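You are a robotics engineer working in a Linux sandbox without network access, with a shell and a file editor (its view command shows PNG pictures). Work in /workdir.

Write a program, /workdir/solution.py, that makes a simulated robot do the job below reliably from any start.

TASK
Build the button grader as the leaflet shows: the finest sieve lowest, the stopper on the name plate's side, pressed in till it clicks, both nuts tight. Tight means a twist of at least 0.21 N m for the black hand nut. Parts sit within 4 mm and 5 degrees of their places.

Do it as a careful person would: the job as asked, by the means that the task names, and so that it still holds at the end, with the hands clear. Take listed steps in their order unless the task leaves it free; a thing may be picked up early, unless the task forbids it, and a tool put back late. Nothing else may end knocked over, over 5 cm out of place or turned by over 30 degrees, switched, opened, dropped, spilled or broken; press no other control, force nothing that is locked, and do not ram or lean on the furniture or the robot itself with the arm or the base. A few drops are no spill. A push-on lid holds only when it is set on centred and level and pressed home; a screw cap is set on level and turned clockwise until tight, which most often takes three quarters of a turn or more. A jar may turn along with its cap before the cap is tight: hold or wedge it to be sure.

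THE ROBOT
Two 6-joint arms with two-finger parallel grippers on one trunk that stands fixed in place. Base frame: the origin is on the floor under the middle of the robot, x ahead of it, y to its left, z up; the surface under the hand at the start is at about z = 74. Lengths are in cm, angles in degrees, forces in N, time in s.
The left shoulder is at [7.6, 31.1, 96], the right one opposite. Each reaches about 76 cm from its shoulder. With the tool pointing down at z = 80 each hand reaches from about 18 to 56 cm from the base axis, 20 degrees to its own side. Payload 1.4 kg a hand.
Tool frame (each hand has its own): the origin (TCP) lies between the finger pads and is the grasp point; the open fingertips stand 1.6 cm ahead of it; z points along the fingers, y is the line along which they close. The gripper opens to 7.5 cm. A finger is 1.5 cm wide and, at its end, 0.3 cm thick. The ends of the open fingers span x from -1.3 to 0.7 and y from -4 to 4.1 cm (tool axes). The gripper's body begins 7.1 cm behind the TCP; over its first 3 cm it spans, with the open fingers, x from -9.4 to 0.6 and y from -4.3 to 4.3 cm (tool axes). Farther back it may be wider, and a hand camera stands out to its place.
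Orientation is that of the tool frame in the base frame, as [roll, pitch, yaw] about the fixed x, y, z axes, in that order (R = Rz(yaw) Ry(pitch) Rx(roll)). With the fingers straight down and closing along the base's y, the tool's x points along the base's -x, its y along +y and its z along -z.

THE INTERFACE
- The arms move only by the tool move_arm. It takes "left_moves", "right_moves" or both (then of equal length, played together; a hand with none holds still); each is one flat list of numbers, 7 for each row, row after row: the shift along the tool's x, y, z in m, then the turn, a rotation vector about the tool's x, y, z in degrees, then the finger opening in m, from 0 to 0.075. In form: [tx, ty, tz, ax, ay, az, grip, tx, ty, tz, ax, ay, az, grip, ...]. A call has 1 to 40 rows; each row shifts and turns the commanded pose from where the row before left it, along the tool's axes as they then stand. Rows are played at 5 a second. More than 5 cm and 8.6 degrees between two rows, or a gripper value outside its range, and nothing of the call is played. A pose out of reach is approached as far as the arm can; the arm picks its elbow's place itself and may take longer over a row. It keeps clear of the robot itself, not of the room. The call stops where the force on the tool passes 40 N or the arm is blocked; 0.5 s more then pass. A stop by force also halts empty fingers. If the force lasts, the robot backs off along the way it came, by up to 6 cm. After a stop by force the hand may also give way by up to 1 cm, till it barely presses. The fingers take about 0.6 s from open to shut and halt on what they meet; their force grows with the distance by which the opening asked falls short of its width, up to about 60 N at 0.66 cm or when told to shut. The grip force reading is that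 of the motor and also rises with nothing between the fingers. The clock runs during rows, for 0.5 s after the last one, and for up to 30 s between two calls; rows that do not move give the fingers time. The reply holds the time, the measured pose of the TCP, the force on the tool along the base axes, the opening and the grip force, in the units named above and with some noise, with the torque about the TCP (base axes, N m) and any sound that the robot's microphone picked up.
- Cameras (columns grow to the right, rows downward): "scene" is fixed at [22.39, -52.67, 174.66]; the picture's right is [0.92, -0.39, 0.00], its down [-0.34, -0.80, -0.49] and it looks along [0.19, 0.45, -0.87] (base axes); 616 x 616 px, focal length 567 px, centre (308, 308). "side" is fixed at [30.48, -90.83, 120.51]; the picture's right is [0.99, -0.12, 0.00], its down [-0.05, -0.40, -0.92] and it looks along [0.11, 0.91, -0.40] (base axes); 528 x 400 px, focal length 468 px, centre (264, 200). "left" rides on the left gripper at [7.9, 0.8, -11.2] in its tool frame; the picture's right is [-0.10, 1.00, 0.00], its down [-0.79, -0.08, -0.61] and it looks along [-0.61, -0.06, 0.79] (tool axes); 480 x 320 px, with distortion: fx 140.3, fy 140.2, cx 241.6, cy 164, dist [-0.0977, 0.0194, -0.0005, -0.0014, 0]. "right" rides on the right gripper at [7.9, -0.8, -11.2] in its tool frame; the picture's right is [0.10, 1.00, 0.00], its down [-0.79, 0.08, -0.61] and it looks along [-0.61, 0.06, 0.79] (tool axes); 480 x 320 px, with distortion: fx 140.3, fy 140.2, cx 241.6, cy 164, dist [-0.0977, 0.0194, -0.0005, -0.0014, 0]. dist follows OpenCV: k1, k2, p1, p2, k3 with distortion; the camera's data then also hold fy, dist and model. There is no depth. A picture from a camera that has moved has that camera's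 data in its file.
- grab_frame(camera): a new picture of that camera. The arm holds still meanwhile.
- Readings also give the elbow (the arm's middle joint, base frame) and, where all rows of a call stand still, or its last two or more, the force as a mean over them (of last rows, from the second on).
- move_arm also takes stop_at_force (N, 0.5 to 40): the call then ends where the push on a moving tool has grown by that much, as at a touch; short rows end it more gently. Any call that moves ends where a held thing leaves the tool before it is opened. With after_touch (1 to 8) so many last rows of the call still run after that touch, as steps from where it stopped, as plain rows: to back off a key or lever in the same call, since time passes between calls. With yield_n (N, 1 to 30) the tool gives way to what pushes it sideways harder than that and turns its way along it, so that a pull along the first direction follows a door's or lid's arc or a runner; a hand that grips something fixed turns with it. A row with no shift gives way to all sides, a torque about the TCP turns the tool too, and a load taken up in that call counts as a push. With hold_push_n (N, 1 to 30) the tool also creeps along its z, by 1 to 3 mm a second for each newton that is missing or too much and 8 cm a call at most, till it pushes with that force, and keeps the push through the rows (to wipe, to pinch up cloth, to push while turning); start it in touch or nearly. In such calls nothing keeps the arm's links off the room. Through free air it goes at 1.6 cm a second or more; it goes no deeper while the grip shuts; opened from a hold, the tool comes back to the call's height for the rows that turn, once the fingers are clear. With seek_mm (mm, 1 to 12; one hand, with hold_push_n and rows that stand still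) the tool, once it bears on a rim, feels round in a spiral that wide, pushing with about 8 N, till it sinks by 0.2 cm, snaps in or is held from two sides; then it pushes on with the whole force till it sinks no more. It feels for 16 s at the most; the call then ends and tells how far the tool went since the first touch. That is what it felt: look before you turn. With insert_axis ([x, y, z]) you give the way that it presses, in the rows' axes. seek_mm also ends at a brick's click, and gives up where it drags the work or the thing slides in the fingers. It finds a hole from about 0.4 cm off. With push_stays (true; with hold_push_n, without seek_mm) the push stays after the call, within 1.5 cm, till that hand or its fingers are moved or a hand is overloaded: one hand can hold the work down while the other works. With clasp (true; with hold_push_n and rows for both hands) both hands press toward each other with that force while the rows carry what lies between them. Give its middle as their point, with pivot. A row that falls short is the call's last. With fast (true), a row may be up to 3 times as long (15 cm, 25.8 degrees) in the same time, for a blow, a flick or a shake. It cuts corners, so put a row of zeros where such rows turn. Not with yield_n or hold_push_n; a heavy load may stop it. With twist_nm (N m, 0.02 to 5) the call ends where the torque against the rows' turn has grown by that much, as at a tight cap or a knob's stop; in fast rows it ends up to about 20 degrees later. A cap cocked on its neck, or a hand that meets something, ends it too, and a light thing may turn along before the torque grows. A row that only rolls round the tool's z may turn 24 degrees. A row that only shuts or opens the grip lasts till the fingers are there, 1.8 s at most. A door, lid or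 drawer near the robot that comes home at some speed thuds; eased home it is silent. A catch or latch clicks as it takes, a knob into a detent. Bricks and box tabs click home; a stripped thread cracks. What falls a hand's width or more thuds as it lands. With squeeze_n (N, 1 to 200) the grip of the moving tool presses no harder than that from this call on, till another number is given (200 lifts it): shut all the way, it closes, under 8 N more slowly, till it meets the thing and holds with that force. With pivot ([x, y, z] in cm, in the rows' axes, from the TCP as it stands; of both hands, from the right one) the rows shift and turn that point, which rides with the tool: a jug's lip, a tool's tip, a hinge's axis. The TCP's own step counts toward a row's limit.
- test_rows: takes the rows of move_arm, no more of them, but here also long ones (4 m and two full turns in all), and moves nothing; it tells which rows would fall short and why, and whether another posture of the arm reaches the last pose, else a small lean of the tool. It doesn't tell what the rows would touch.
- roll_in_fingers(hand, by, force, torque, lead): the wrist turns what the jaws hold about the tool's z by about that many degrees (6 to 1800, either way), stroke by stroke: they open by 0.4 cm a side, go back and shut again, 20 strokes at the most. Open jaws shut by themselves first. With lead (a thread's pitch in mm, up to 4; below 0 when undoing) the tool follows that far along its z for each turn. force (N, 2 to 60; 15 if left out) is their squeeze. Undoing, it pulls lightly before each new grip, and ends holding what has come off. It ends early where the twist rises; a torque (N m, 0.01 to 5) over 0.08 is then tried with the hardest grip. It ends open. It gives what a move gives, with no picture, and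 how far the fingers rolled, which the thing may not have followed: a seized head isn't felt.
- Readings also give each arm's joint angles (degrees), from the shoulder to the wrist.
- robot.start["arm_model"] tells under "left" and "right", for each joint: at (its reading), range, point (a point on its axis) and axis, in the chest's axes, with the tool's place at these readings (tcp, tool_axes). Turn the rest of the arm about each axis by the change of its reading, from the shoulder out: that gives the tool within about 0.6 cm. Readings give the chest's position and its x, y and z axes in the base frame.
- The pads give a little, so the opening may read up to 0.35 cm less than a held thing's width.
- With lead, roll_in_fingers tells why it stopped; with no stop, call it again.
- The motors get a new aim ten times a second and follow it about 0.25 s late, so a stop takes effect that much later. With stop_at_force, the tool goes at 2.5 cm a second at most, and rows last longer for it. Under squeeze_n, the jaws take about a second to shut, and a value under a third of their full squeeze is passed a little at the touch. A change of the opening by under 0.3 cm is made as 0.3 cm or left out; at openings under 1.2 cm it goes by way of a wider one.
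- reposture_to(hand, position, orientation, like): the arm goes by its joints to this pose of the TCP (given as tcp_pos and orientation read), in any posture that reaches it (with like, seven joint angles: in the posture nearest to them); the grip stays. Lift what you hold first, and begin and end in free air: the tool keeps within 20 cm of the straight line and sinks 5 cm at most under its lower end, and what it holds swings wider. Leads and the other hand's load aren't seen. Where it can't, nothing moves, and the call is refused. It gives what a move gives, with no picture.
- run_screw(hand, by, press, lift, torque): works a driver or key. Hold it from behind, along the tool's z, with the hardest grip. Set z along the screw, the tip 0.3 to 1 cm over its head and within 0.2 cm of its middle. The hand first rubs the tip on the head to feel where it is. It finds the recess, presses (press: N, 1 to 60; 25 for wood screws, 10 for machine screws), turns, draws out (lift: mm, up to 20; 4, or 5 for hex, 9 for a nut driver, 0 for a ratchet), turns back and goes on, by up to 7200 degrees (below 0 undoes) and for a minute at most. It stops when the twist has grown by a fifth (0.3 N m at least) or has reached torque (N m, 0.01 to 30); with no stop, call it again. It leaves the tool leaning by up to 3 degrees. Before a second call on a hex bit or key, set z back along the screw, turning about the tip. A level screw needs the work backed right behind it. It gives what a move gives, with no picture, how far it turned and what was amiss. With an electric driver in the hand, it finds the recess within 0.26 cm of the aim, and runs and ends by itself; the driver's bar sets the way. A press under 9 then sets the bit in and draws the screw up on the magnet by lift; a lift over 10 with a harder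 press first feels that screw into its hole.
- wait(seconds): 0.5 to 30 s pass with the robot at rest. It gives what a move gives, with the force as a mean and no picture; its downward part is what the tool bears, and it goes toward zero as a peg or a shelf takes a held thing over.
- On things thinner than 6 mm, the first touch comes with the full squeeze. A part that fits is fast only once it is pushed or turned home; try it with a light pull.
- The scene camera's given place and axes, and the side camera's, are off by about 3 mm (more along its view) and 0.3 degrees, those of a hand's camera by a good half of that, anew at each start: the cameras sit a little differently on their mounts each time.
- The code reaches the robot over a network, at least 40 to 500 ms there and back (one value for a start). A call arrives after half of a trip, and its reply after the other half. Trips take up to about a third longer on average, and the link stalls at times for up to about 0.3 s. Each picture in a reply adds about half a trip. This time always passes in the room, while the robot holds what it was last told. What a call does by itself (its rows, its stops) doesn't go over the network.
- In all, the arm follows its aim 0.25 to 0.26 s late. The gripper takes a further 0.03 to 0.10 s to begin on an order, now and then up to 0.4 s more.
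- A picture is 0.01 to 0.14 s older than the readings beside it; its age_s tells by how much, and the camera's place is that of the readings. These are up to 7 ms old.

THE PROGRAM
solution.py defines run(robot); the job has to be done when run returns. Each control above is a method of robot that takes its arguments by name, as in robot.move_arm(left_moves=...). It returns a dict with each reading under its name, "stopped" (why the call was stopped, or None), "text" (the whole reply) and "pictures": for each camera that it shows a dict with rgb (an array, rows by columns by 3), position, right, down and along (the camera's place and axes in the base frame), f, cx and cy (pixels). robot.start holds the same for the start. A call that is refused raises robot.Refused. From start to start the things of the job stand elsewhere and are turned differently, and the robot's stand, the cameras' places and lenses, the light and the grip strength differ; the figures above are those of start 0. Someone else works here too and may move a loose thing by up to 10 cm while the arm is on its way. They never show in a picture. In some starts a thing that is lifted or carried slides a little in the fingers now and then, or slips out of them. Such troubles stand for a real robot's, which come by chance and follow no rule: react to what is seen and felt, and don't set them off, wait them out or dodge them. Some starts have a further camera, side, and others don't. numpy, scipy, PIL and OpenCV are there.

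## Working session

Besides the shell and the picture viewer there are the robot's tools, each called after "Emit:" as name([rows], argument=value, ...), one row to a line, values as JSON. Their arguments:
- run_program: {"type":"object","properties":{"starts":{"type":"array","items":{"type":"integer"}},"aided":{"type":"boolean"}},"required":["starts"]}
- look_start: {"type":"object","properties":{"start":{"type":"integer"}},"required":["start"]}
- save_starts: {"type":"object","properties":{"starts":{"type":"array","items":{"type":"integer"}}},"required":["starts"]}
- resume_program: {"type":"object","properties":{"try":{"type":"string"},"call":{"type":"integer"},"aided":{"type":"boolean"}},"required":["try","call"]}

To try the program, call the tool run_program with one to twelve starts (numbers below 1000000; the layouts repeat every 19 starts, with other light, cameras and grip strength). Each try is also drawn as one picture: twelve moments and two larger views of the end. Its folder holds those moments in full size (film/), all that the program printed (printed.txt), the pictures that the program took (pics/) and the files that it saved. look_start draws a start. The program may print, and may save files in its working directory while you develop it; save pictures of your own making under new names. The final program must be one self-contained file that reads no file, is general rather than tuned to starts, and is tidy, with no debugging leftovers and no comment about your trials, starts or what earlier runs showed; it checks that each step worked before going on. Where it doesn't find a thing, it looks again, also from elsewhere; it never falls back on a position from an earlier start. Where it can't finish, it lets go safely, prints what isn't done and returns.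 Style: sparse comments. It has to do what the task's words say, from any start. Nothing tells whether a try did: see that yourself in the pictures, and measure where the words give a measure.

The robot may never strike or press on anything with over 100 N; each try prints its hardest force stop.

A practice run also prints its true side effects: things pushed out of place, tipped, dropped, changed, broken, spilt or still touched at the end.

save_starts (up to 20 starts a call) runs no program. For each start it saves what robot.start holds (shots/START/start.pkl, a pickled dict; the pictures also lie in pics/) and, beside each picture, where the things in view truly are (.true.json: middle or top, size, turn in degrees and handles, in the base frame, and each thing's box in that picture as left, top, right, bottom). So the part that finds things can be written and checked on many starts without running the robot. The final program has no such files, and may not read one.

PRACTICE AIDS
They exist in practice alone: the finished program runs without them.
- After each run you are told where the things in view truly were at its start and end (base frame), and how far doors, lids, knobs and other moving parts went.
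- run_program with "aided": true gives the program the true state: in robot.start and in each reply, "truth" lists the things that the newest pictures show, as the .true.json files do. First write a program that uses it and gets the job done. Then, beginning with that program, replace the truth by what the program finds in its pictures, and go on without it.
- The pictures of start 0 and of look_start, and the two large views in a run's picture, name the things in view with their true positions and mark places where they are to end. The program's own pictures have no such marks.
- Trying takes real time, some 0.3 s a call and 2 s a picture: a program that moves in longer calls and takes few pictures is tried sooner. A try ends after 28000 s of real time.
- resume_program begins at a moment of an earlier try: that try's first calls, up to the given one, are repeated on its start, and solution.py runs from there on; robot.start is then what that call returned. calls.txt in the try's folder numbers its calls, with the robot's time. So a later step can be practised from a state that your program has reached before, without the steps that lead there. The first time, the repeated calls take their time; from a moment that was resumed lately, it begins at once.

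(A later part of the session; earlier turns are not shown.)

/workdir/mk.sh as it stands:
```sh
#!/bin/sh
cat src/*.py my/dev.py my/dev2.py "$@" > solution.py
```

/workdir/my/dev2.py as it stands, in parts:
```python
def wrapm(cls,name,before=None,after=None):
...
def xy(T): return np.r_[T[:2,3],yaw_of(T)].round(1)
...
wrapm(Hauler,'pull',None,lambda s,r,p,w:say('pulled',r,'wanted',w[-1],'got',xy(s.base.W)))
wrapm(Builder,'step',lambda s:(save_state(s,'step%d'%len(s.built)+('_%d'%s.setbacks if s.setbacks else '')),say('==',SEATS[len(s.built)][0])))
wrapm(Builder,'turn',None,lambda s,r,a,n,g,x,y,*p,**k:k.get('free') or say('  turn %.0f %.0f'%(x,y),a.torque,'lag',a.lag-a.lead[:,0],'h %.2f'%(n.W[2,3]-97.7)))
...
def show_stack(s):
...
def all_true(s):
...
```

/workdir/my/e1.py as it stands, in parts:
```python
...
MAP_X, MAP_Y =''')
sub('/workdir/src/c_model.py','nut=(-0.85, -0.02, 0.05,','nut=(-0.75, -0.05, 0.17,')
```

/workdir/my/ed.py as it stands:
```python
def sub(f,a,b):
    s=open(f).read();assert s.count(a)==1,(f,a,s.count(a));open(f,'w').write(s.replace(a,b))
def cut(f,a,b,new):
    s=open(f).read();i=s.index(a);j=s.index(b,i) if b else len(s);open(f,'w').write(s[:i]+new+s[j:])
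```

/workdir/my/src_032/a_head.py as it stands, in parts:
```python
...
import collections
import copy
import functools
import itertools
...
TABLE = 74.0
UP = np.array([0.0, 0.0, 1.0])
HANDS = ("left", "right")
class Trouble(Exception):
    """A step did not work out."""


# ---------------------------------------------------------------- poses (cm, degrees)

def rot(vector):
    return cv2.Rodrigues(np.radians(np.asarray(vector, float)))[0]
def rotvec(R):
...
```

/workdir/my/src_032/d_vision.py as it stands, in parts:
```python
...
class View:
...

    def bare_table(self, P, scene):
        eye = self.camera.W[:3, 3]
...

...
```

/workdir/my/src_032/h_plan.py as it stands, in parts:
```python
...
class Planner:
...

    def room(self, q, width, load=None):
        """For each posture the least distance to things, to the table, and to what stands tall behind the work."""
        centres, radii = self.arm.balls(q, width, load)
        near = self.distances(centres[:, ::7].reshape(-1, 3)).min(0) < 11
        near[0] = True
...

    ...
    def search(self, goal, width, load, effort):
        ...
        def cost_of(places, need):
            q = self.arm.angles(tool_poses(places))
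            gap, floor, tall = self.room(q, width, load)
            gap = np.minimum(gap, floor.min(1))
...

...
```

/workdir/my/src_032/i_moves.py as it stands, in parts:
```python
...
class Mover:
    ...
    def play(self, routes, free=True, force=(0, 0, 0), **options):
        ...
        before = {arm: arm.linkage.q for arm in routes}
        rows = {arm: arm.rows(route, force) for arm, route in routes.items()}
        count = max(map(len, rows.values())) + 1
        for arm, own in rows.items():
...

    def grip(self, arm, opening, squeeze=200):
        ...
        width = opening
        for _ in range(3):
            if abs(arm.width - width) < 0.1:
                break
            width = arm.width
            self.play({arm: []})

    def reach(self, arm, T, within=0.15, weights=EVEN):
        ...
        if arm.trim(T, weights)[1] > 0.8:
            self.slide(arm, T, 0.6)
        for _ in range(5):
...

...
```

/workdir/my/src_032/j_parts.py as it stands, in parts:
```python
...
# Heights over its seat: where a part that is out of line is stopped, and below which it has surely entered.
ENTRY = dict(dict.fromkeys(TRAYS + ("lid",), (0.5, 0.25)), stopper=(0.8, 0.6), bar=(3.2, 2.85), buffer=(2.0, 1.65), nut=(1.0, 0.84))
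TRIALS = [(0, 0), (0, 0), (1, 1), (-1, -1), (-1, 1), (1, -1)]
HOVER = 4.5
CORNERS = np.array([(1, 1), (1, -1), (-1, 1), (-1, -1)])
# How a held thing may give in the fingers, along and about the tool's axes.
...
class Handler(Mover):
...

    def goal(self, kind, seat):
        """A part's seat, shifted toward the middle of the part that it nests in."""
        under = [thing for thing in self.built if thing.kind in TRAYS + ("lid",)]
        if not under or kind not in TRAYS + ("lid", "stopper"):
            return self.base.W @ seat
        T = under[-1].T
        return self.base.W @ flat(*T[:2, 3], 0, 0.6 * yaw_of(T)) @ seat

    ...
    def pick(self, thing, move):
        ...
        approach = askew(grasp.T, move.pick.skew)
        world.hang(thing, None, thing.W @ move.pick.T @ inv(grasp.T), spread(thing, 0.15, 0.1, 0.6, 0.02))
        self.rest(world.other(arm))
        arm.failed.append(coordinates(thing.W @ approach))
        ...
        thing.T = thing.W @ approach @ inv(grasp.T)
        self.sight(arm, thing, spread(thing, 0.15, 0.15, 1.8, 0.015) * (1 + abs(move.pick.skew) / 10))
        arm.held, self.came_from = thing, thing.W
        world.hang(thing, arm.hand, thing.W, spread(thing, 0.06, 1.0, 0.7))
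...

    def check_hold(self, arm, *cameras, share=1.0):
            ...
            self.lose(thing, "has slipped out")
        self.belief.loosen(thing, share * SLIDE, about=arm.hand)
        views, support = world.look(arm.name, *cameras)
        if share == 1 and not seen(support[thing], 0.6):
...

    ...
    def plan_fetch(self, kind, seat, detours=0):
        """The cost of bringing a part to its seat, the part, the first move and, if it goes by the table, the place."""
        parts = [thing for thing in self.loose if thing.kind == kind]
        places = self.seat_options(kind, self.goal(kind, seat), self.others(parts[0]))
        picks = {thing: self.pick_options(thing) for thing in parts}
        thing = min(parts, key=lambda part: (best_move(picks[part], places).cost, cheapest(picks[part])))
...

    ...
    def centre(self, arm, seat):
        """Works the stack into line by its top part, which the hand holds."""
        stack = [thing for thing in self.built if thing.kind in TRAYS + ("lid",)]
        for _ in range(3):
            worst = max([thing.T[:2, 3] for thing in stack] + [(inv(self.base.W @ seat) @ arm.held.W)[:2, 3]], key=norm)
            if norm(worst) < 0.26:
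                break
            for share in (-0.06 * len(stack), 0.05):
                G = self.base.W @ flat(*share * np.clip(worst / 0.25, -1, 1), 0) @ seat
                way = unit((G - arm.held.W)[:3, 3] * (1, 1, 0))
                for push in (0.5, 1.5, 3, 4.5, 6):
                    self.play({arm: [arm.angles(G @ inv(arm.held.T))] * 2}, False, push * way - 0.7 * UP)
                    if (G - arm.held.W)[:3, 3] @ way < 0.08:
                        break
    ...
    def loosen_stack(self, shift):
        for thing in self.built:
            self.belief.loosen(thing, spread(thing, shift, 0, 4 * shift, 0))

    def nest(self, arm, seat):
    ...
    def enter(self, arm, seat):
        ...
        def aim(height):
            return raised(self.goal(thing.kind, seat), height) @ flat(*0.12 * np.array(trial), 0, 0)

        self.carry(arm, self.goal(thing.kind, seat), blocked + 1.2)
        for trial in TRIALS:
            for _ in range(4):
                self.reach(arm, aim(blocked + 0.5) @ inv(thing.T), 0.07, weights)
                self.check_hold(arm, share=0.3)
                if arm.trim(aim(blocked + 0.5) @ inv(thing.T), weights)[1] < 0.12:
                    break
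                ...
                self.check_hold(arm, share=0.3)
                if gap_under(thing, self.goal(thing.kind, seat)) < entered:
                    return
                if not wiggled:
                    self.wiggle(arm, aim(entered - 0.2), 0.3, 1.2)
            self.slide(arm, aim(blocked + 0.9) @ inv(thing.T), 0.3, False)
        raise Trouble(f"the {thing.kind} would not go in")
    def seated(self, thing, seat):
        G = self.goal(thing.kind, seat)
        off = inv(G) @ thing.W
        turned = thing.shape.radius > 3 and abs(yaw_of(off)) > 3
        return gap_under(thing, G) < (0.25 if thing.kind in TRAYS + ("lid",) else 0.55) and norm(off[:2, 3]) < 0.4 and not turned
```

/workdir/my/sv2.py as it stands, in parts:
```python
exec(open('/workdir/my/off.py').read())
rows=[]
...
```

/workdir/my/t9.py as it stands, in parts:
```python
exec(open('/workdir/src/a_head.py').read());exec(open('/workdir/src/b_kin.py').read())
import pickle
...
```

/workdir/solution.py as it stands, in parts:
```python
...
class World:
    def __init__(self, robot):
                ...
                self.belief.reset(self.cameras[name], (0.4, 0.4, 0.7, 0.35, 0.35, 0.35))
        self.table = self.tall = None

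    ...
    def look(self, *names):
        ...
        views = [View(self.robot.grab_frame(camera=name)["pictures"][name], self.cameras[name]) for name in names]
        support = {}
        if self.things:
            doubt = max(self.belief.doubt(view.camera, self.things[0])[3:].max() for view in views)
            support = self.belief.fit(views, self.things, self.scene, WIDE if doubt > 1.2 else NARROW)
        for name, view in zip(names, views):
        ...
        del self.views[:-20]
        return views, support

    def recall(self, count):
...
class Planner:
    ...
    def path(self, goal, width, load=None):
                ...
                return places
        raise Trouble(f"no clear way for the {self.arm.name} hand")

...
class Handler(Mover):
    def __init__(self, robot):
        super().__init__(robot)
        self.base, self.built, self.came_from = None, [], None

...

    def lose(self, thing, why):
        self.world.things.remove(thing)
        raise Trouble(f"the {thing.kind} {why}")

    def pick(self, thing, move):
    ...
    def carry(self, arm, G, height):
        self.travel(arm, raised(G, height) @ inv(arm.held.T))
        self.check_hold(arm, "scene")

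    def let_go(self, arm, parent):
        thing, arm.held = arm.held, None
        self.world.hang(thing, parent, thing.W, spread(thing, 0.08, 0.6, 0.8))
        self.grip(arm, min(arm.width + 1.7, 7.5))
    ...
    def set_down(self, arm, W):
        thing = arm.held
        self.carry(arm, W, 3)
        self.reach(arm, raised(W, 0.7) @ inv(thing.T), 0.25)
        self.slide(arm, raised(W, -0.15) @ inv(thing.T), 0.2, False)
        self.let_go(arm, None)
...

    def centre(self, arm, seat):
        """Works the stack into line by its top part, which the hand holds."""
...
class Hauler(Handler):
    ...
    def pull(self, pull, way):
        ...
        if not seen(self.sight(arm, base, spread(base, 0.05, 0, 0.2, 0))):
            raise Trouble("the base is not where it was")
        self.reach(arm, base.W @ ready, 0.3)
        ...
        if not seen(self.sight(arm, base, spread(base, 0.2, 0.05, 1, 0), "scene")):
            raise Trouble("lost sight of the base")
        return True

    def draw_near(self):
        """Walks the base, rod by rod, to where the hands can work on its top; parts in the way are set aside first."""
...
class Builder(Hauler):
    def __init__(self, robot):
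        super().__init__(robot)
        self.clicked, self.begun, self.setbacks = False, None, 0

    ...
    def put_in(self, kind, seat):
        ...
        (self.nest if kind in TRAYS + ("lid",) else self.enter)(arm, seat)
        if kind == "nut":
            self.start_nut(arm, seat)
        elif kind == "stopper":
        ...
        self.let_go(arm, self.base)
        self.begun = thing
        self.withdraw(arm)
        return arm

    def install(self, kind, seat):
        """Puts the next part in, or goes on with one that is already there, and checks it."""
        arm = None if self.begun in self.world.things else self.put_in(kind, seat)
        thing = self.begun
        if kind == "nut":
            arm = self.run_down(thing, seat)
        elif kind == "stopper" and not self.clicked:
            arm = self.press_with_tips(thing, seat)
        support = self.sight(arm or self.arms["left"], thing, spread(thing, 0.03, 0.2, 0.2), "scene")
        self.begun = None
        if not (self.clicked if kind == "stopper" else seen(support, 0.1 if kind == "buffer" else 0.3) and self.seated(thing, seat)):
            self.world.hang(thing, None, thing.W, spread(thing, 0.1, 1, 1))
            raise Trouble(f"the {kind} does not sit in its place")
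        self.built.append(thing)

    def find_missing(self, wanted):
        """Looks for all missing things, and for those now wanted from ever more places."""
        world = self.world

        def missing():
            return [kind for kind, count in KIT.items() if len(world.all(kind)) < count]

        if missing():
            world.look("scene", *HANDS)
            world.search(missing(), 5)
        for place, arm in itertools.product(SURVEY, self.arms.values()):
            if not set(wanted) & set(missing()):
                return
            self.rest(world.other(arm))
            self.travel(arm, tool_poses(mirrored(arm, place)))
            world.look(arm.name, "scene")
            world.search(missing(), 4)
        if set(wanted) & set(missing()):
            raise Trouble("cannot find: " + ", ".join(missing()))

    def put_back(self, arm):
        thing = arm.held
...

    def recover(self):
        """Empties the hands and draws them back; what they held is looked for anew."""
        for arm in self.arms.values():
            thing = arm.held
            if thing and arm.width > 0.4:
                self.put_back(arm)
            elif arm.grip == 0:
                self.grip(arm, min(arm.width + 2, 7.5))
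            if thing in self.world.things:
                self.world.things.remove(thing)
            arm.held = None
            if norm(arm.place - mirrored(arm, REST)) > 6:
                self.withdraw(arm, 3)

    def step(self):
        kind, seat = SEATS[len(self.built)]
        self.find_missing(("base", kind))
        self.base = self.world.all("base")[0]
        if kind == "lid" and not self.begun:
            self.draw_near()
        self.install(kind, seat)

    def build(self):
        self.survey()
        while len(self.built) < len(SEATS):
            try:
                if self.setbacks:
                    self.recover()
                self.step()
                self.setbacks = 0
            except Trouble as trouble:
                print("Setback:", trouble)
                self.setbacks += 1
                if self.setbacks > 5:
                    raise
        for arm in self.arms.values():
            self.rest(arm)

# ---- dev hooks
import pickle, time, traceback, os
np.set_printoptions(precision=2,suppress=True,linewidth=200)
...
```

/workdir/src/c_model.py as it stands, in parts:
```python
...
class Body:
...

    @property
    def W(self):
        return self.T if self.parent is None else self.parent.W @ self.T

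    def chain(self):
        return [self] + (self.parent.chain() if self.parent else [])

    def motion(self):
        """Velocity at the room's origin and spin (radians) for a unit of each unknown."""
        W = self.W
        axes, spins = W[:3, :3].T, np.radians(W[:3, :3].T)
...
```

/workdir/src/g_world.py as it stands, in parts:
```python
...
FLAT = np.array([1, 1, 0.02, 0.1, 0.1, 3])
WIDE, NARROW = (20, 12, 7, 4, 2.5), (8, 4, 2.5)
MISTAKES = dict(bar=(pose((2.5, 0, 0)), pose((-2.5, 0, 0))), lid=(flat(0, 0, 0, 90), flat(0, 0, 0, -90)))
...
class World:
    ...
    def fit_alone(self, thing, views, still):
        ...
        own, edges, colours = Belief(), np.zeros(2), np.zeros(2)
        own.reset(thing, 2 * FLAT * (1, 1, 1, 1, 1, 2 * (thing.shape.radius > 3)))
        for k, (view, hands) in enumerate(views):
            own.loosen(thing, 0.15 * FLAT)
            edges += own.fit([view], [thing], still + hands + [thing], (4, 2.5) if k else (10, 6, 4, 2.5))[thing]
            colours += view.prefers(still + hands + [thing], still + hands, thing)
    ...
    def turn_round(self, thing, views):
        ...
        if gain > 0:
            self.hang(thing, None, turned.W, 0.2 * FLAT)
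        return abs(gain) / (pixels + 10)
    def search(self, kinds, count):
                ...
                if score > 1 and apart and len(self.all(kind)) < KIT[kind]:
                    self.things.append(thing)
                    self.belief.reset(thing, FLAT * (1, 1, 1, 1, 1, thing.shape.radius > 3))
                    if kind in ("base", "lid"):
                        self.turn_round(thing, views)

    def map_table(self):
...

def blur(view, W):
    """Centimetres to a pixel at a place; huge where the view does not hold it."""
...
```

View /tmp/a.png

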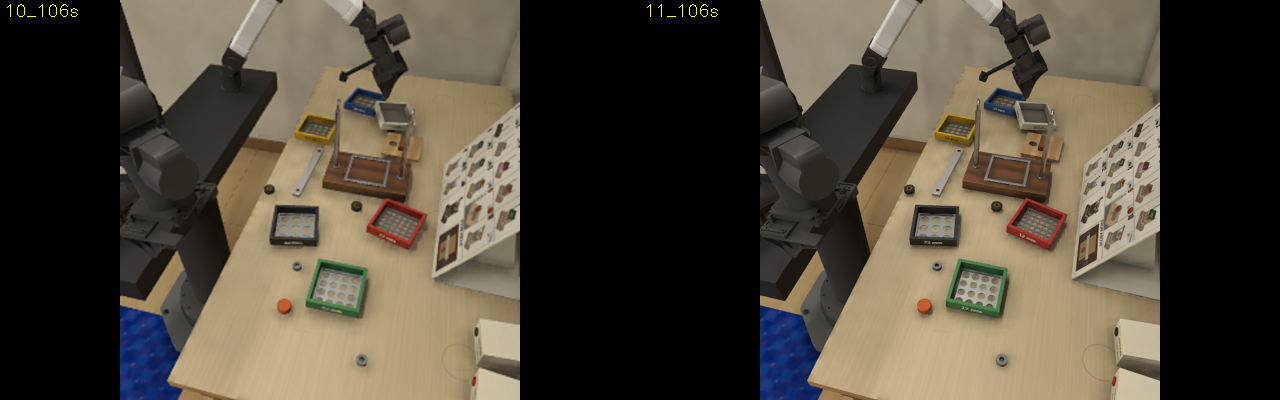

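```bash
cd /workdir; cat > my/e2.py <<'EOF'
import sys; sys.path.insert(0,'/workdir/my')
from ed import *
d,e,f,g,h,i,j,k,l=['/workdir/src/%s.py'%n for n in 'd_vision e_find f_arm g_world h_plan i_moves j_parts k_base l_job'.split()]
sub(d,'''    def bare_table(self''','''    def rays(self, step):
        """The lines of sight of every so many pixels."""
        uv = grid(np.arange(0.0, self.rgb.shape[0], step), np.arange(0.0, self.rgb.shape[1], step), 0)[..., 1::-1]
        x = cv2.undistortPoints(((uv - self.centre) / self.focal).reshape(-1, 1, 2), np.eye(3), self.dist)[:, 0]
        return unit(np.c_[x, np.ones(len(x))] @ self.camera.W[:3, :3].T).reshape(*uv.shape[:2], 3)

    def bare_table(self''')
open(e,'a').write('''

def unexplained(view, kind, scene):
    """For every other pixel: the depth of the known scene, and how much better a kind of thing suits its colour."""
    rays, tone = view.rays(2), tones(view.rgb[::2, ::2]) - view.light
    depth, paint, slope = (x.reshape(rays.shape[:2]) for x in cast(view.camera.W[:3, 3], rays.reshape(-1, 3), scene))
    own = np.max([likeness(tone, PAINT[name], s) for name in LOOKS[kind][1] for s in (0, 0.5, 1)], 0)
    return depth, cv2.GaussianBlur(own - likeness(tone, paint, slope), (3, 3), 0)


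def tumbled(views, kind, still, start):
    """Poses at any height and lean in which a thing covers unexplained colour, bred from random ones near the start."""
    shape, random = SHAPES[kind], np.random.default_rng(len(still))
    core = random.uniform(shape.low, shape.high, (3000, 3))
    core = core[np.any([(core @ normals.T < offsets - 0.15).all(1) for normals, offsets, paint in shape.solids
                        if list(PAINTS)[paint] in LOOKS[kind][1]], 0)][:70]
    charts = [(view, *unexplained(view, kind, still + hands)) for view, hands in views]

    def worth(places, turns):
        P = places[:, None] + core @ turns.transpose(0, 2, 1)
        total = -20 * np.maximum(TABLE - P[..., 2], 0)
        for view, depth, gain in charts:
            uv = view.project(P)
            v, u = np.moveaxis(np.clip(np.round(uv[..., ::-1] / 2).astype(int), 0, np.array(gain.shape) - 1), -1, 0)
            total += gain[v, u] * view.inside(uv) * (norm(P - view.camera.W[:3, 3]) < depth[v, u] + 0.5)
        return total.mean(1)

    def turning(count, sigma):
        return Rotation.from_rotvec(random.normal(0, sigma, (count, 3)), degrees=True).as_matrix()

    places = np.c_[random.normal(start[:2], 12, (30000, 2)), TABLE + np.minimum(random.exponential(5, 30000), 24)]
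    turns = turning(30000, (22, 22, 0)) @ turning(30000, (0, 0, 180))
    values = np.concatenate([worth(places[k:k + 3000], turns[k:k + 3000]) for k in range(0, 30000, 3000)])
    best = np.argsort(-values)[:60]
    places, turns, values = places[best], turns[best], values[best]
    for sigma in np.geomspace(2, 0.15, 30):
        near = np.repeat(places, 30, 0) + random.normal(0, sigma * 0.6, (1800, 3))
        turned = turning(1800, 6 * sigma) @ np.repeat(turns, 30, 0)
        brood = worth(near, turned).reshape(60, 30)
        better, child = brood.max(1) > values, np.arange(60) * 30 + brood.argmax(1)
        places[better], turns[better], values[better] = near[child[better]], turned[child[better]], brood.max(1)[better]
    found = []
    for k in np.argsort(-values):
        if values[k] > 0.1 and all(norm(places[k] - W[:3, 3]) + 0.1 * norm(rotvec(turns[k].T @ W[:3, :3])[:2]) > 2 for W in found):
            found.append(pose(places[k], turns[k]))
    return found[:5]
''')
sub(g,'''WIDE, NARROW =''','''FREE = np.array([1, 1, 1, 4, 4, 4])
WIDE, NARROW =''')
sub(g,'''        own.reset(thing, 2 * FLAT * (1, 1, 1, 1, 1, 2 * (thing.shape.radius > 3)))
        for k, (view, hands) in enumerate(views):
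            own.loosen(thing, 0.15 * FLAT)
''','''        own.reset(thing, 2 * freedom(thing))
        for k, (view, hands) in enumerate(views):
            own.loosen(thing, 0.15 * FLAT)
''')
sub(g,'''                    self.things.append(thing)
                    self.belief.reset(thing, FLAT * (1, 1, 1, 1, 1, thing.shape.radius > 3))
                    if kind in ("base", "lid"):
                        self.turn_round(thing, views)
''','''                    self.admit(thing, views)

    def search_fallen(self, kind, count, seat, start):
        """Looks for a thing that may have come to rest on its seat, or on other things near the start."""
        views, still = self.recall(count), self.standing
        proposals = [seat] + (tumbled(views, kind, still, start) if SHAPES[kind].radius > 3 else [])
        score, thing = max((self.judge(kind, W, sorted(views, key=lambda entry: blur(entry[0], W))[:4], still)
                            for W in proposals), key=lambda entry: entry[0])
        if score > 1:
            self.admit(thing, views)

    def admit(self, thing, views):
        self.things.append(thing)
        self.belief.reset(thing, 0.7 * freedom(thing))
        if thing.kind in ("base", "lid"):
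            self.turn_round(thing, views)
''')
sub(g,'self.hang(thing, None, turned.W, 0.2 * FLAT)','self.hang(thing, None, turned.W, 0.2 * freedom(thing))')
sub(g,'''def blur(view''','''def on_table(thing):
    return thing.W[2, 3] < TABLE + 0.6 and lean_of(thing.W) < 3


def freedom(thing):
    return (FLAT if on_table(thing) else FREE) * (1, 1, 1, 1, 1, 1.5 * (thing.shape.radius > 3))


def blur(view''')
# planning
sub(h,'''    def room(self, q, width, load=None):
        """For each posture the least distance to things, to the table, and to what stands tall behind the work."""
        centres, radii = self.arm.balls(q, width, load)
''','''    def room(self, q, width, load=None, berth=0.0):
        """For each posture the least distance to things, to the table, and to what stands tall behind the work."""
        centres, radii = self.arm.balls(q, width, load)
        radii[:len(ARM_BALLS)] += berth
''')
sub(h,'gap, floor, tall = self.room(q, width, load)','gap, floor, tall = self.room(q, width, load, 1.0 - effort / 3)')
# moves
sub(i,'self.slide(arm, T, 0.6)','self.slide(arm, T, 0.4)')
sub(i,'''        rows = {arm: arm.rows(route, force) for arm, route in routes.items()}
''','''        rows = {arm: arm.rows(route, force) for arm, route in routes.items()}
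''')
# parts
sub(j,'''TRIALS = [(0, 0), (0, 0), (1, 1), (-1, -1), (-1, 1), (1, -1)]
''','''# Offsets along the hand camera's line of sight, where it judges worst.
TRIALS = (0, 0, 0.3, -0.3, 0.55, -0.55)
''')
sub(j,'''        world.hang(thing, None, thing.W @ move.pick.T @ inv(grasp.T), spread(thing, 0.15, 0.1, 0.6, 0.02))
''','''        doubt = spread(thing, 0.15, 0.1, 0.6, 0.02) if on_table(thing) else spread(thing, 0.25, 1.5, 1.5)
        world.hang(thing, None, thing.W @ move.pick.T @ inv(grasp.T), doubt)
''')
sub(j,'''        self.sight(arm, thing, spread(thing, 0.15, 0.15, 1.8, 0.015) * (1 + abs(move.pick.skew) / 10))
''','''        self.sight(arm, thing, np.maximum(spread(thing, 0.15, 0.15, 1.8, 0.015) * (1 + abs(move.pick.skew) / 10), doubt))
''')
sub(j,'''        self.belief.loosen(thing, share * SLIDE, about=arm.hand)
''','''        if thing.shape.radius > 3:
            self.belief.loosen(thing, share * SLIDE, about=arm.hand)
        else:
            self.belief.loosen(thing, spread(thing, 0.04 * share ** 2, share, 0, 0.15 * share))
''')
sub(j,'''        parts = [thing for thing in self.loose if thing.kind == kind]
''','''        parts = [thing for thing in self.loose if thing.kind == kind]
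        parts = [thing for thing in parts if not on_table(thing)] or parts
''')
sub(j,'''        stack = [thing for thing in self.built if thing.kind in TRAYS + ("lid",)]
        for _ in range(3):
            worst = max([thing.T[:2, 3] for thing in stack] + [(inv(self.base.W @ seat) @ arm.held.W)[:2, 3]], key=norm)
            if norm(worst) < 0.26:
                break
            for share in (-0.06 * len(stack), 0.05):
''','''        for _ in range(3):
            worst = max([thing.T[:2, 3] for thing in self.stack] + [(inv(self.base.W @ seat) @ arm.held.W)[:2, 3]], key=norm)
            if norm(worst) < IN_LINE:
                break
            for share in (-0.06 * len(self.stack), 0.05):
''')
sub(j,'''                    self.play({arm: [arm.angles(G @ inv(arm.held.T))] * 2}, False, push * way - 0.7 * UP)
''','''                    down = 0.7 + 8 * np.clip(gap_under(arm.held, G) - 0.1, 0, 0.3)
                    self.play({arm: [arm.angles(G @ inv(arm.held.T))] * 2}, False, push * way - down * UP)
''')
sub(j,'''        for thing in self.built:
            self.belief.loosen(thing, spread(thing, shift, 0, 4 * shift, 0))
''','''        for thing in self.stack + [thing for thing in self.built if thing.kind == "stopper" and thing.parent is self.base]:
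            self.belief.loosen(thing, spread(thing, shift, 0, 4 * shift, 0))
''')
sub(j,'''HOVER = 4.5
''','''HOVER, IN_LINE = 4.5, 0.26
''')
sub(j,'''    def goal(self, kind, seat):
        """A part's seat, shifted toward the middle of the part that it nests in."""
        under = [thing for thing in self.built if thing.kind in TRAYS + ("lid",)]
        if not under or kind not in TRAYS + ("lid", "stopper"):
            return self.base.W @ seat
        T = under[-1].T
''','''    @property
    def stack(self):
        return [thing for thing in self.built if thing.kind in NESTING]

    def goal(self, kind, seat):
        """A part's seat, shifted toward the middle of the part that it nests in."""
        if not self.stack or kind not in NESTING + ("stopper",):
            return self.base.W @ seat
        T = self.stack[-1].T
''')
sub(j,'''            return raised(self.goal(thing.kind, seat), height) @ flat(*0.12 * np.array(trial), 0, 0)
''','''            G = self.goal(thing.kind, seat)
            return shifted(G, trial * unit((G - arm.camera.W)[:3, 3] * (1, 1, 0)) + height * UP)
''')
sub(j,'''        for trial in TRIALS:
            for _ in range(4):
                self.reach(arm, aim(blocked + 0.5) @ inv(thing.T), 0.07, weights)
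                self.check_hold(arm, share=0.3)
''','''        for k, trial in enumerate(TRIALS):
            for _ in range(4):
                self.reach(arm, aim(blocked + 0.5) @ inv(thing.T), 0.07, weights)
                self.check_hold(arm, *["scene"] * (k > 0), share=0.3)
''')
sub(j,'''                if gap_under(thing, self.goal(thing.kind, seat)) < entered:
                    return
''','''                if gap_under(thing, self.goal(thing.kind, seat)) < entered:
                    off = (self.goal(thing.kind, seat) - thing.W)[:3, 3] * (1, 1, 0)
                    thing.T = inv(arm.hand.W) @ shifted(thing.W, off * np.clip(1 - 0.1 / (norm(off) + 1e-6), 0, 1))
                    return
''')
s=open(j).read().replace('TRAYS + ("lid",)','NESTING');open(j,'w').write(s)
s=open(l).read().replace('TRAYS + ("lid",)','NESTING');open(l,'w').write(s)
sub('/workdir/src/c_model.py','''KIT = ''','''NESTING = TRAYS + ("lid",)
KIT = ''')
EOF
python3 my/e2.py
```

```text
(no output)
```

```bash
cd /workdir; cat > my/e3.py <<'EOF'
import sys; sys.path.insert(0,'/workdir/my')
from ed import *
d,e,f,g,h,i,j,k,l=['/workdir/src/%s.py'%n for n in 'd_vision e_find f_arm g_world h_plan i_moves j_parts k_base l_job'.split()]
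sub(g,'''        support = {}
        if self.things:''','''        self.support = {}
        if self.things:''')
sub(g,'''            support = self.belief.fit(views, self.things''','''            self.support = self.belief.fit(views, self.things''')
sub(g,'        return views, support\n','        return views, self.support\n')
sub(g,'self.table = self.tall = None','self.table = self.tall = self.support = None')
sub(g,'''        score, thing = max((self.judge(kind, W, sorted''','''        proposals = [flat(*W[:2, 3], TABLE, yaw_of(W)) if on_table(W) else W for W in proposals]
        score, thing = max((self.judge(kind, W, sorted''')
sub(g,'''def on_table(thing):
    return thing.W[2, 3] < TABLE + 0.6 and lean_of(thing.W) < 3
''','''def on_table(W):
    return W[2, 3] < TABLE + 0.6 and lean_of(W) < 3
''')
for x in (g,j):
    s=open(x).read().replace('on_table(thing)','on_table(thing.W)');open(x,'w').write(s)
sub(j,'self.base, self.built, self.came_from = None, [], None','self.base, self.built, self.came_from, self.lost_at = None, [], None, np.array([40.0, 0, TABLE])')
sub(j,'''    def lose(self, thing, why):
        self.world.things.remove(thing)
        raise Trouble(f"the {thing.kind} {why}")
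''','''    def forget(self, thing):
        if thing not in self.built and not (thing is self.base and self.built):
            self.lost_at = thing.W[:3, 3]
            self.world.things.remove(thing)

    def lose(self, thing, why):
        self.forget(thing)
        raise Trouble(f"the {thing.kind} {why}")
''')
sub(j,'''        self.check_hold(arm, "scene")

    def let_go''','''        self.check_hold(arm, "scene")
        if not seen(self.world.support[self.base], 0.25):
            self.lose(self.base, "is not where it was")

    def let_go''')
sub(j,'''        thing = arm.held
        self.carry(arm, W, 3)
''','''        thing = arm.held
        self.travel(arm, raised(W, 3) @ inv(thing.T))
        self.check_hold(arm, "scene")
''')
cut(j,'    def centre(self','            for share in','''    def worst_offset(self, *more):
        return max([thing.T[:2, 3] for thing in self.stack] + list(more), key=norm)

    def centre(self, arm, seat, within=0.26):
        """Works the stack into line by its top part, which the hand holds."""
        for _ in range(3):
            worst = self.worst_offset((inv(self.base.W @ seat) @ arm.held.W)[:2, 3])
            if norm(worst) < within:
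                break
''')
sub(j,'HOVER, IN_LINE = 4.5, 0.26','HOVER = 4.5')
open(j,'a').write('''
    def sits(self, arm, thing, seat):
        """Checks a part that was let go, which may have dropped the last bit onto its seat."""
        wanted, got = support = self.sight(arm, thing, spread(thing, 0.03, 0.2, 0.2), "scene")
        if not self.seated(thing, seat):
            W = thing.W
            self.world.hang(thing, self.base, self.goal(thing.kind, seat), spread(thing, 0.2, 1, 1.5))
            support = self.sight(arm, thing, np.zeros(6), "scene")
            if support[1] / (support[0] + 1) < got / (wanted + 1) - 0.02:
                self.world.hang(thing, self.base, W, spread(thing, 0.2, 1, 1.5))
        return seen(support, 0.1 if thing.kind == "buffer" else 0.3) and self.seated(thing, seat)
''')
sub(k,'raise Trouble("the base is not where it was")','self.lose(base, "is not where it was")')
sub(k,'raise Trouble("lost sight of the base")','self.lose(base, "did not follow the pull")')
cut(k,'    def draw_near','','''    def shut_in(self, thing, later):
        """Whether a part that is easily picked now would be hard to pick beside the moved base."""
        if norm((thing.W - later[0].W)[:2, 3]) > 28:
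            return False
        then = cheapest(self.options(thing.kind, thing.W, later + [other for other in self.loose if other is not thing]))
        return then > 8 and then > cheapest(self.pick_options(thing)) + 4

    def set_aside(self, thing, way):
        picks, later = self.pick_options(thing), self.stand_ins(way[-1])
        seat = next(seat for kind, seat in SEATS[len(self.built):] if kind == thing.kind)
        places = self.seat_options(thing.kind, later[0].W @ seat, later) if thing.kind == "bar" else {}
        _, move, W = self.best_detour(thing, picks, places, later, [Body(flats(B), kind="base") for B in way]) \\
            if picks else (0, None, None)
        if move:
            self.pick(thing, move)
            self.set_down(move.arm, W)
        return move is not None

    def draw_near(self):
        """Walks the base, rod by rod, to where the hands can work on its top; parts in the way are set aside first."""
        banned, moved = [], []
        for _ in range(30):
            pulls, way = self.plan_pulls(banned)
            if not len(pulls):
                return
            near = [thing for thing in self.loose if intrusion(way[1:5], apply(thing.W, thing.shape.points)).max() > -1.2]
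            hidden = (thing for thing in self.loose if thing not in moved and self.shut_in(thing, self.stand_ins(way[-1])))
            thing = near[0] if near else next(hidden, None)
            moved.append(thing)
            if not (thing and self.set_aside(thing, way)):
                banned = [] if not near and self.pull(PULLS[pulls[0]], way[:5]) else banned + [pulls[0]]
''')
cut(l,'        if kind == "nut":\n            self.start_nut','    def find_missing','''        self.begun = thing
        if kind == "nut":
            self.start_nut(arm, seat)
        elif kind == "stopper":
            self.press_held(arm, seat)
        elif kind in ("bar", "buffer"):
            self.play({arm: arm.route([coordinates(raised(self.goal(kind, seat), -0.1) @ inv(thing.T))], 0.3)}, False, -2 * UP)
            self.play({arm: [arm.linkage.q]}, False)
            self.check_hold(arm, share=0.5)
        self.let_go(arm, self.base)
        self.withdraw(arm)
        return arm

    def install(self, kind, seat):
        """Puts the next part in, or goes on with one that is already there, and checks it."""
        arm = self.arms["left"] if self.begun in self.world.things else self.put_in(kind, seat)
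        thing = self.begun
        if kind == "nut":
            arm = self.run_down(thing, seat)
        elif kind == "stopper" and not self.clicked:
            arm = self.press_with_tips(thing, seat)
        sits, self.begun = self.sits(arm, thing, seat), None
        if not (self.clicked if kind == "stopper" else sits):
            self.world.hang(thing, None, thing.W, spread(thing, 0.1, 1, 1))
            raise Trouble(f"the {kind} does not sit in its place")
        self.built.append(thing)

    def true_up(self):
        """Looks whether the stack has crept, and works it back into line by the stopper."""
        stopper, seat = self.world.all("stopper")[0], dict(SEATS)["stopper"]
        places = self.seat_options("stopper", stopper.W, self.others(stopper))
        move = best_move(places, places)
        if not move.arm:
            raise Trouble("no hand reaches the stopper")
        arm, grasp = move.arm, move.place
        self.rest(self.world.other(arm))
        self.travel(arm, raised(stopper.W @ grasp.T, 1.8), grasp.opening)
        for attempt in range(4):
            self.loosen_stack(0.15)
            self.world.look(arm.name, "scene")
            if norm(self.worst_offset()) < (0.2, 0.24, 0.28, 0.36)[attempt]:
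                return
            if attempt < 3:
                self.reach(arm, stopper.W @ grasp.T, 0.12)
                self.grip(arm, 0)
                if abs(arm.width - grasp.width) > 0.4:
                    raise Trouble("the stopper was not gripped")
                arm.held = stopper
                self.world.hang(stopper, arm.hand, stopper.W, spread(stopper, 0.12, 0.3, 0, 0.04))
                self.loosen_stack(0.1)
                self.check_hold(arm, "scene", share=0.3)
                self.centre(arm, seat, 0.18)
                self.let_go(arm, self.base)
                self.withdraw(arm, 1.8)
        raise Trouble("the stack stands out of line")

''')
cut(l,'    def find_missing','    def put_back','''    def find(self, kind, seat=None):
        """Looks for all missing things, and for one of this kind from ever more places."""
        world = self.world

        def missing():
            return [name for name, count in KIT.items() if len(world.all(name)) < count]

        def found():
            return any(thing not in self.built for thing in world.all(kind))

        if missing():
            world.look("scene", *HANDS)
            world.search(missing(), 8)
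        lookouts = [(arm, mirrored(arm, place)) for place in SURVEY for arm in self.arms.values()]
        lookouts.sort(key=lambda entry: norm(entry[1][:2] + (8, 0) - self.lost_at[:2]))
        for arm, place in lookouts:
            if found():
                return
            try:
                self.rest(world.other(arm))
                self.travel(arm, tool_poses(place))
            except NoWay:
                continue
            world.look(arm.name, "scene")
            world.search(missing(), 8)
            if not found() and seat is not None:
                world.search_fallen(kind, 6, self.goal(kind, seat), self.lost_at)
        if not found():
            raise Trouble(f"cannot find the {kind}")

''')
cut(l,'    def recover','','''    def recover(self):
        """Empties the hands and draws them back; what slipped out of them is looked for anew."""
        for arm in self.arms.values():
            if arm.held and arm.width < 0.4:
                self.forget(arm.held)
                arm.held = None
            if arm.held in self.built + [self.begun] and arm.held:
                self.let_go(arm, self.base)
            elif arm.held:
                self.put_back(arm)
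            elif arm.grip == 0:
                self.grip(arm, min(arm.width + 2, 7.5))
        self.world.views.clear()
        for arm in self.arms.values():
            if norm(arm.place - mirrored(arm, REST)) > 6:
                self.withdraw(arm, 3 if self.setbacks < 3 else 1)
                self.world.look(arm.name)
                self.rest(arm)

    def step(self):
        if len(self.built) == len(SEATS):
            self.true_up()
            self.finished = True
            return
        kind, seat = SEATS[len(self.built)]
        self.find("base")
        self.base = self.world.all("base")[0]
        self.find(kind, seat)
        for thing in self.loose:
            if thing.kind == kind and not self.begun and self.seated(thing, seat):
                self.begun = thing
                self.world.hang(thing, self.base, thing.W, spread(thing, 0.2, 1, 1.5))
        if kind == "lid" and not self.begun:
            self.draw_near()
        self.install(kind, seat)
        self.world.views.clear()

    def build(self):
        self.survey()
        while not self.finished:
            try:
                if self.setbacks:
                    self.recover()
                self.step()
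                self.setbacks = 0
            except Trouble as trouble:
                print("Setback:", trouble)
                self.setbacks += 1
                if self.setbacks > 5:
                    raise
        for arm in self.arms.values():
            self.rest(arm)

    def give_up(self, why):
        print("Stopped:", why)
        left = [kind for kind, _ in SEATS[len(self.built):]]
        print("Not done:", "fitting " + ", ".join(left) if left else "the last check of the stack")
        for _ in range(3):
            with contextlib.suppress(Trouble, self.robot.Refused):
                return self.recover()


def run(robot):
    builder = Builder(robot)
    try:
        builder.build()
        print("The button grader is built.")
    except Exception as why:
        builder.give_up(why)
''')
sub(l,'self.clicked, self.begun, self.setbacks = False, None, 0','self.clicked, self.finished, self.begun, self.setbacks = False, False, None, 0')
sub('/workdir/src/a_head.py','import copy\n','import contextlib\nimport copy\n')
sub('/workdir/src/a_head.py','''    """A step did not work out."""
''','''    """A step did not work out."""


class NoWay(Trouble):
    """No clear path was found."""
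''')
sub(h,'raise Trouble(f"no clear way','raise NoWay(f"no clear way')
EOF
python3 my/e3.py; cat > my/r1.py <<'EOF'
def run(robot):
    m=Builder(Proxy(robot))
    try:
        m.build();say('DONE');print('DONE')
    except Exception as why: say(traceback.format_exc());print(traceback.format_exc()[-150:]);m.give_up(why)
EOF
cat >> my/dev2.py <<'EOF'
wrapm(World,'search_fallen',None,lambda s,r,k,*a:say('fallen',k,[untwist(t.W) for t in s.all(k)]))
wrapm(Builder,'true_up',lambda s:show_stack(s),lambda s,r:show_stack(s))
wrapm(Hauler,'set_aside',lambda s,t,w:say('set_aside',t.kind))
EOF
sed -i "s/say('==',SEATS\[len(s.built)\]\[0\])/say('==',(SEATS+[('end',)])[len(s.built)][0])/" my/dev2.py; ./mk.sh my/r1.py; python3 -m pyflakes solution.py 2>/dev/null | head; python3 -c "exec(open('solution.py').read())"; rm -f log.txt
```

```text
(no output)
```

```bash
cd /workdir; cat > my/e4.py <<'EOF'
import sys; sys.path.insert(0,'/workdir/my')
from ed import *
l='/workdir/src/l_job.py'
sub(l,'''        for thing in self.loose:
            if thing.kind == kind and not self.begun and self.seated(thing, seat):
''','''        if self.begun not in self.world.things:
            self.begun = None
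        for thing in self.loose:
            if thing.kind == kind and not self.begun and self.seated(thing, raised(seat, 0.3 * (kind == "nut"))):
''')
sub(l,'''self.arms["left"] if self.begun in self.world.things else''','''self.arms["left"] if self.begun else''')
sub(l,'''        sits, self.begun = self.sits(arm, thing, seat), None
        if not (self.clicked if kind == "stopper" else sits):
            self.world.hang(thing, None, thing.W, spread(thing, 0.1, 1, 1))
            raise Trouble(f"the {kind} does not sit in its place")
        self.built.append(thing)
''','''        sits = self.sits(arm, thing, seat)
        if not (self.clicked if kind == "stopper" else sits):
            if kind != "nut":
                self.begun = None
                self.world.hang(thing, None, thing.W, spread(thing, 0.1, 1, 1))
            raise Trouble(f"the {kind} does not sit in its place")
        self.begun = None
        self.built.append(thing)
''')
EOF
python3 my/e4.py; cat > my/r4.py <<'EOF'
# practice only: lets parts fall on other things, to try the recovery
_nest=Builder.nest;DROPPED=set()
def nest(s,arm,seat):
    th=arm.held
    if th.kind in DROPPED: return _nest(s,arm,seat)
    DROPPED.add(th.kind);rng=np.random.default_rng(int(abs(th.W[0,3])*100));best=None
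    for _ in range(60):
        o=rng.choice([t for t in s.world.things if t is not th and t.shape.radius>3 and t not in s.built])
        W=flat(*(o.W[:2,3]+unit(rng.normal(size=2))*rng.uniform(5,10)),TABLE+rng.uniform(7,14),yaw_of(th.W)+rng.normal(0,20))
        T=(W@inv(th.T))[None];c=Planner(s.world,arm).pose_costs(3,T)[0]
        if c<5 and Planner(s.world,arm).distances(apply(W,th.shape.points)).min()>1 and lookup(s.world.table,W[:3,3])>9: best=W;break
    if best is None: return _nest(s,arm,seat)
    s.travel(arm,best@inv(th.T));say('DROP on',o.kind,xy(best));s.grip(arm,4);s.grip(arm,0);all_true(s);raise Trouble('dropped')
Builder.nest=nest
def run(robot):
    m=Builder(Proxy(robot));step=Builder.step
    def st(s):
        if len(s.built)>=4: s.finished=True
        else: step(s)
    Builder.step=st
    try:
        m.build();say('DONE');print('DONE')
    except Exception as why: say(traceback.format_exc());print(traceback.format_exc()[-150:]);m.give_up(why)
EOF
./mk.sh my/r4.py
```

```text
(no output)
```

Emit:
run_program(starts=[16,17,18,11], aided=true)

```text
start 16: the program ran to its end; ended at 1064 s after 506 calls; force stops 0; side effects: none; picture: runs/033_start16/film.png
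truly, at the start (base frame, cm): grader base middle [48.7, 4.8, 86.4], turned -88.0 degrees; white catch pan middle [59.8, 45.6, 75.5], turned 23.0 degrees; red sieve middle [53.1, -16.7, 75.5], turned -169.0 degrees; yellow sieve middle [34.2, 28.2, 75.5], turned -137.0 degrees; green sieve middle [52.8, -37.8, 75.5], turned -32.0 degrees; blue sieve middle [32.4, 49.5, 75.5], turned -20.0 degrees; black sieve middle [37.4, -16.1, 75.5], turned -96.0 degrees; wooden lid middle [53.3, 26.1, 75.5], turned -101.0 degrees; cross bar middle [32.0, 5.1, 74.6], turned 94.0 degrees; rubber buffer middle [40.7, -48.6, 74.5], turned -178.0 degrees; rubber buffer middle [25.4, -13.3, 74.5], turned 52.0 degrees; orange stopper middle [34.8, -38.2, 75.1], turned 153.0 degrees; black hand nut middle [37.5, -26.0, 74.8], turned -111.0 degrees; black hand nut middle [30.1, -30.4, 74.8], turned 27.0 degrees
truly, at the end (base frame, cm): grader base middle [44.3, 4.4, 86.4], turned -111.0 degrees; white catch pan middle [44.4, 4.5, 78.8], turned -111.0 degrees; red sieve middle [44.4, 4.5, 81.3], turned -111.0 degrees; yellow sieve middle [44.5, 4.4, 83.8], turned 159.0 degrees; green sieve middle [48.1, -14.0, 77.3], turned -35.0 degrees; blue sieve middle [32.4, 49.5, 75.5], turned -20.0 degrees; black sieve middle [37.4, -16.1, 75.5], turned -96.0 degrees; wooden lid middle [53.3, 26.1, 75.5], turned -103.0 degrees; cross bar middle [25.1, 10.0, 74.6], turned 103.0 degrees; rubber buffer middle [40.7, -48.6, 74.5], turned -178.0 degrees; rubber buffer middle [25.4, -13.3, 74.5], turned 52.0 degrees; orange stopper middle [34.8, -38.2, 75.1], turned 153.0 degrees; black hand nut middle [37.5, -26.0, 74.8], turned -111.0 degrees; black hand nut middle [30.1, -30.4, 74.8], turned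 27.0 degrees
Setback: dropped
Setback: the white is not where it was
Setback: the bar is not where it was
Setback: the white was not gripped
Setback: the white would not go in
Setback: dropped
Setback: dropped
Setback: an arm touched something
Setback: dropped
Setback: the green is not where it was
Setback: the green is not where it was
Setback: the green is not where it was
Setback: the green is not where it was
Setback: the green is not where it was
^^^^^^^^^^^^^
  File "solution.py", line 1435, in lose
    raise Trouble(f"the {thing.kind} {why}")
<run_path>.Trouble: the green is not where it was

Stopped: the green is not where it was
Not done: fitting green, blue, black, lid, stopper, bar, buffer, buffer, nut, nut

start 17: the program ran to its end; ended at 564 s after 162 calls; force stops 0; side effects: none; picture: runs/033_start17/film.png
truly, at the start (base frame, cm): grader base middle [47.5, 14.9, 86.4], turned 87.0 degrees; white catch pan middle [52.1, 56.1, 75.5], turned -69.0 degrees; red sieve middle [48.8, -7.2, 75.5], turned 7.0 degrees; yellow sieve middle [25.9, 34.9, 75.5], turned 62.0 degrees; green sieve middle [53.0, -23.1, 75.5], turned -127.0 degrees; blue sieve middle [34.0, 56.0, 75.5], turned 35.0 degrees; black sieve middle [33.9, -9.0, 75.5], turned -91.0 degrees; wooden lid middle [42.5, 36.2, 75.5], turned -103.0 degrees; cross bar middle [30.5, 13.4, 74.6], turned -104.0 degrees; rubber buffer middle [39.4, -22.3, 74.5], turned 76.0 degrees; rubber buffer middle [40.2, -34.0, 74.5], turned 32.0 degrees; orange stopper middle [39.7, -28.0, 75.1], turned 136.0 degrees; black hand nut middle [19.7, 9.7, 74.8], turned 1.0 degrees; black hand nut middle [21.6, -21.1, 74.8], turned 147.0 degrees
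truly, at the end (base frame, cm): grader base middle [47.5, 14.9, 86.4], turned 87.0 degrees; white catch pan middle [37.4, 17.4, 78.2], turned -55.0 degrees; red sieve middle [48.8, -7.2, 75.5], turned 7.0 degrees; yellow sieve middle [25.9, 34.9, 75.5], turned 62.0 degrees; green sieve middle [53.0, -23.1, 75.5], turned -127.0 degrees; blue sieve middle [34.0, 56.0, 75.5], turned 35.0 degrees; black sieve middle [33.9, -9.0, 75.5], turned -91.0 degrees; wooden lid middle [42.5, 36.2, 75.5], turned -103.0 degrees; cross bar middle [30.5, 13.4, 74.6], turned -104.0 degrees; rubber buffer middle [39.4, -22.3, 74.5], turned 76.0 degrees; rubber buffer middle [40.2, -34.0, 74.5], turned 32.0 degrees; orange stopper middle [39.7, -28.0, 75.1], turned 136.0 degrees; black hand nut middle [19.7, 9.7, 74.8], turned 1.0 degrees; black hand nut middle [21.6, -21.1, 74.8], turned 147.0 degrees
Setback: dropped
Setback: the white is not where it was
Setback: the white is not where it was
Setback: the white is not where it was
Setback: the white is not where it was
Setback: the white is not where it was
^^^^^^^^^^^^^
  File "solution.py", line 1435, in lose
    raise Trouble(f"the {thing.kind} {why}")
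<run_path>.Trouble: the white is not where it was

Stopped: the white is not where it was
Not done: fitting white, red, yellow, green, blue, black, lid, stopper, bar, buffer, buffer, nut, nut

start 18: the program ran to its end; ended at 994 s after 422 calls; force stops 0; side effects: none; picture: runs/033_start18/film.png
truly, at the start (base frame, cm): grader base middle [49.3, 3.9, 86.4], turned -97.0 degrees; white catch pan middle [56.8, 50.1, 75.5], turned -112.0 degrees; red sieve middle [58.3, -17.7, 75.5], turned -85.0 degrees; yellow sieve middle [37.4, 26.1, 75.5], turned 23.0 degrees; green sieve middle [63.2, -33.1, 75.5], turned -111.0 degrees; blue sieve middle [35.7, 43.4, 75.5], turned -157.0 degrees; black sieve middle [43.4, -17.7, 75.5], turned -93.0 degrees; wooden lid middle [60.6, 31.6, 75.5], turned 175.0 degrees; cross bar middle [34.3, 4.9, 74.6], turned -71.0 degrees; rubber buffer middle [30.1, -30.2, 74.5], turned 154.0 degrees; rubber buffer middle [61.4, -44.0, 74.5], turned 168.0 degrees; orange stopper middle [30.4, -22.7, 75.1], turned 78.0 degrees; black hand nut middle [42.8, -30.7, 74.8], turned 123.0 degrees; black hand nut middle [32.7, -14.5, 74.8], turned -165.0 degrees
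truly, at the end (base frame, cm): grader base middle [42.6, 3.6, 86.4], turned -110.0 degrees; white catch pan middle [42.6, 3.5, 78.8], turned -19.0 degrees; red sieve middle [42.7, 3.5, 81.3], turned -109.0 degrees; yellow sieve middle [42.8, 3.6, 83.8], turned -110.0 degrees; green sieve middle [42.7, 3.6, 86.3], turned -19.0 degrees; blue sieve middle [35.7, 43.4, 75.5], turned -157.0 degrees; black sieve middle [56.7, -33.5, 75.5], turned -87.0 degrees; wooden lid middle [60.6, 31.6, 75.5], turned 175.0 degrees; cross bar middle [47.7, -42.5, 74.6], turned 158.0 degrees; rubber buffer middle [30.1, -30.2, 74.5], turned 154.0 degrees; rubber buffer middle [61.4, -44.0, 74.5], turned 168.0 degrees; orange stopper middle [30.4, -22.7, 75.1], turned 78.0 degrees; black hand nut middle [42.8, -30.7, 74.8], turned 123.0 degrees; black hand nut middle [32.7, -14.5, 74.8], turned -165.0 degrees
Setback: dropped
Setback: dropped
Setback: dropped
Setback: dropped
Setback: the green is not where it was
DONE

start 11: the program ran to its end; ended at 1013 s after 370 calls; force stops 0; side effects: none; picture: runs/033_start11/film.png
truly, at the start (base frame, cm): grader base middle [53.5, 10.1, 86.4], turned 179.0 degrees; white catch pan middle [63.5, 48.3, 75.5], turned -68.0 degrees; red sieve middle [63.7, -6.2, 75.5], turned 73.0 degrees; yellow sieve middle [34.2, 28.5, 75.5], turned -95.0 degrees; green sieve middle [53.1, -28.2, 75.5], turned -90.0 degrees; blue sieve middle [46.6, 48.5, 75.5], turned -103.0 degrees; black sieve middle [39.0, -13.0, 75.5], turned 11.0 degrees; wooden lid middle [61.9, 27.0, 75.5], turned -94.0 degrees; cross bar middle [36.6, 9.2, 74.6], turned 85.0 degrees; rubber buffer middle [42.6, -24.2, 74.5], turned -83.0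 degrees; rubber buffer middle [61.0, -42.5, 74.5], turned 83.0 degrees; orange stopper middle [43.1, -35.4, 75.1], turned -125.0 degrees; black hand nut middle [28.2, -1.6, 74.8], turned 113.0 degrees; black hand nut middle [52.7, -2.2, 74.8], turned 53.0 degrees
truly, at the end (base frame, cm): grader base middle [43.0, 7.2, 86.4], turned -123.0 degrees; white catch pan middle [52.1, 55.3, 77.8], turned -55.0 degrees; red sieve middle [63.7, -6.2, 75.5], turned 73.0 degrees; yellow sieve middle [34.2, 28.5, 75.5], turned -95.0 degrees; green sieve middle [53.1, -28.2, 75.5], turned -90.0 degrees; blue sieve middle [46.6, 48.5, 75.5], turned -103.0 degrees; black sieve middle [47.6, -13.7, 75.5], turned 8.0 degrees; wooden lid middle [61.9, 27.0, 75.5], turned -94.0 degrees; cross bar middle [36.7, -33.4, 74.6], turned 83.0 degrees; rubber buffer middle [42.6, -24.2, 74.5], turned -83.0 degrees; rubber buffer middle [61.0, -42.5, 74.5], turned 83.0 degrees; orange stopper middle [43.1, -35.4, 75.1], turned -125.0 degrees; black hand nut middle [28.2, -1.6, 74.8], turned 113.0 degrees; black hand nut middle [52.7, -2.2, 74.8], turned 53.0 degrees
Setback: dropped
Setback: the white is not where it was
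Setback: an arm touched something
Setback: the white is not where it was
Setback: cannot find the white
Setback: cannot find the white
~~~~~~~~~^^^^^^^^^^^^
  File "solution.py", line 2020, in find
    raise Trouble(f"cannot find the {kind}")
<run_path>.Trouble: cannot find the white

Stopped: cannot find the white
Not done: fitting white, red, yellow, green, blue, black, lid, stopper, bar, buffer, buffer, nut, nut
```

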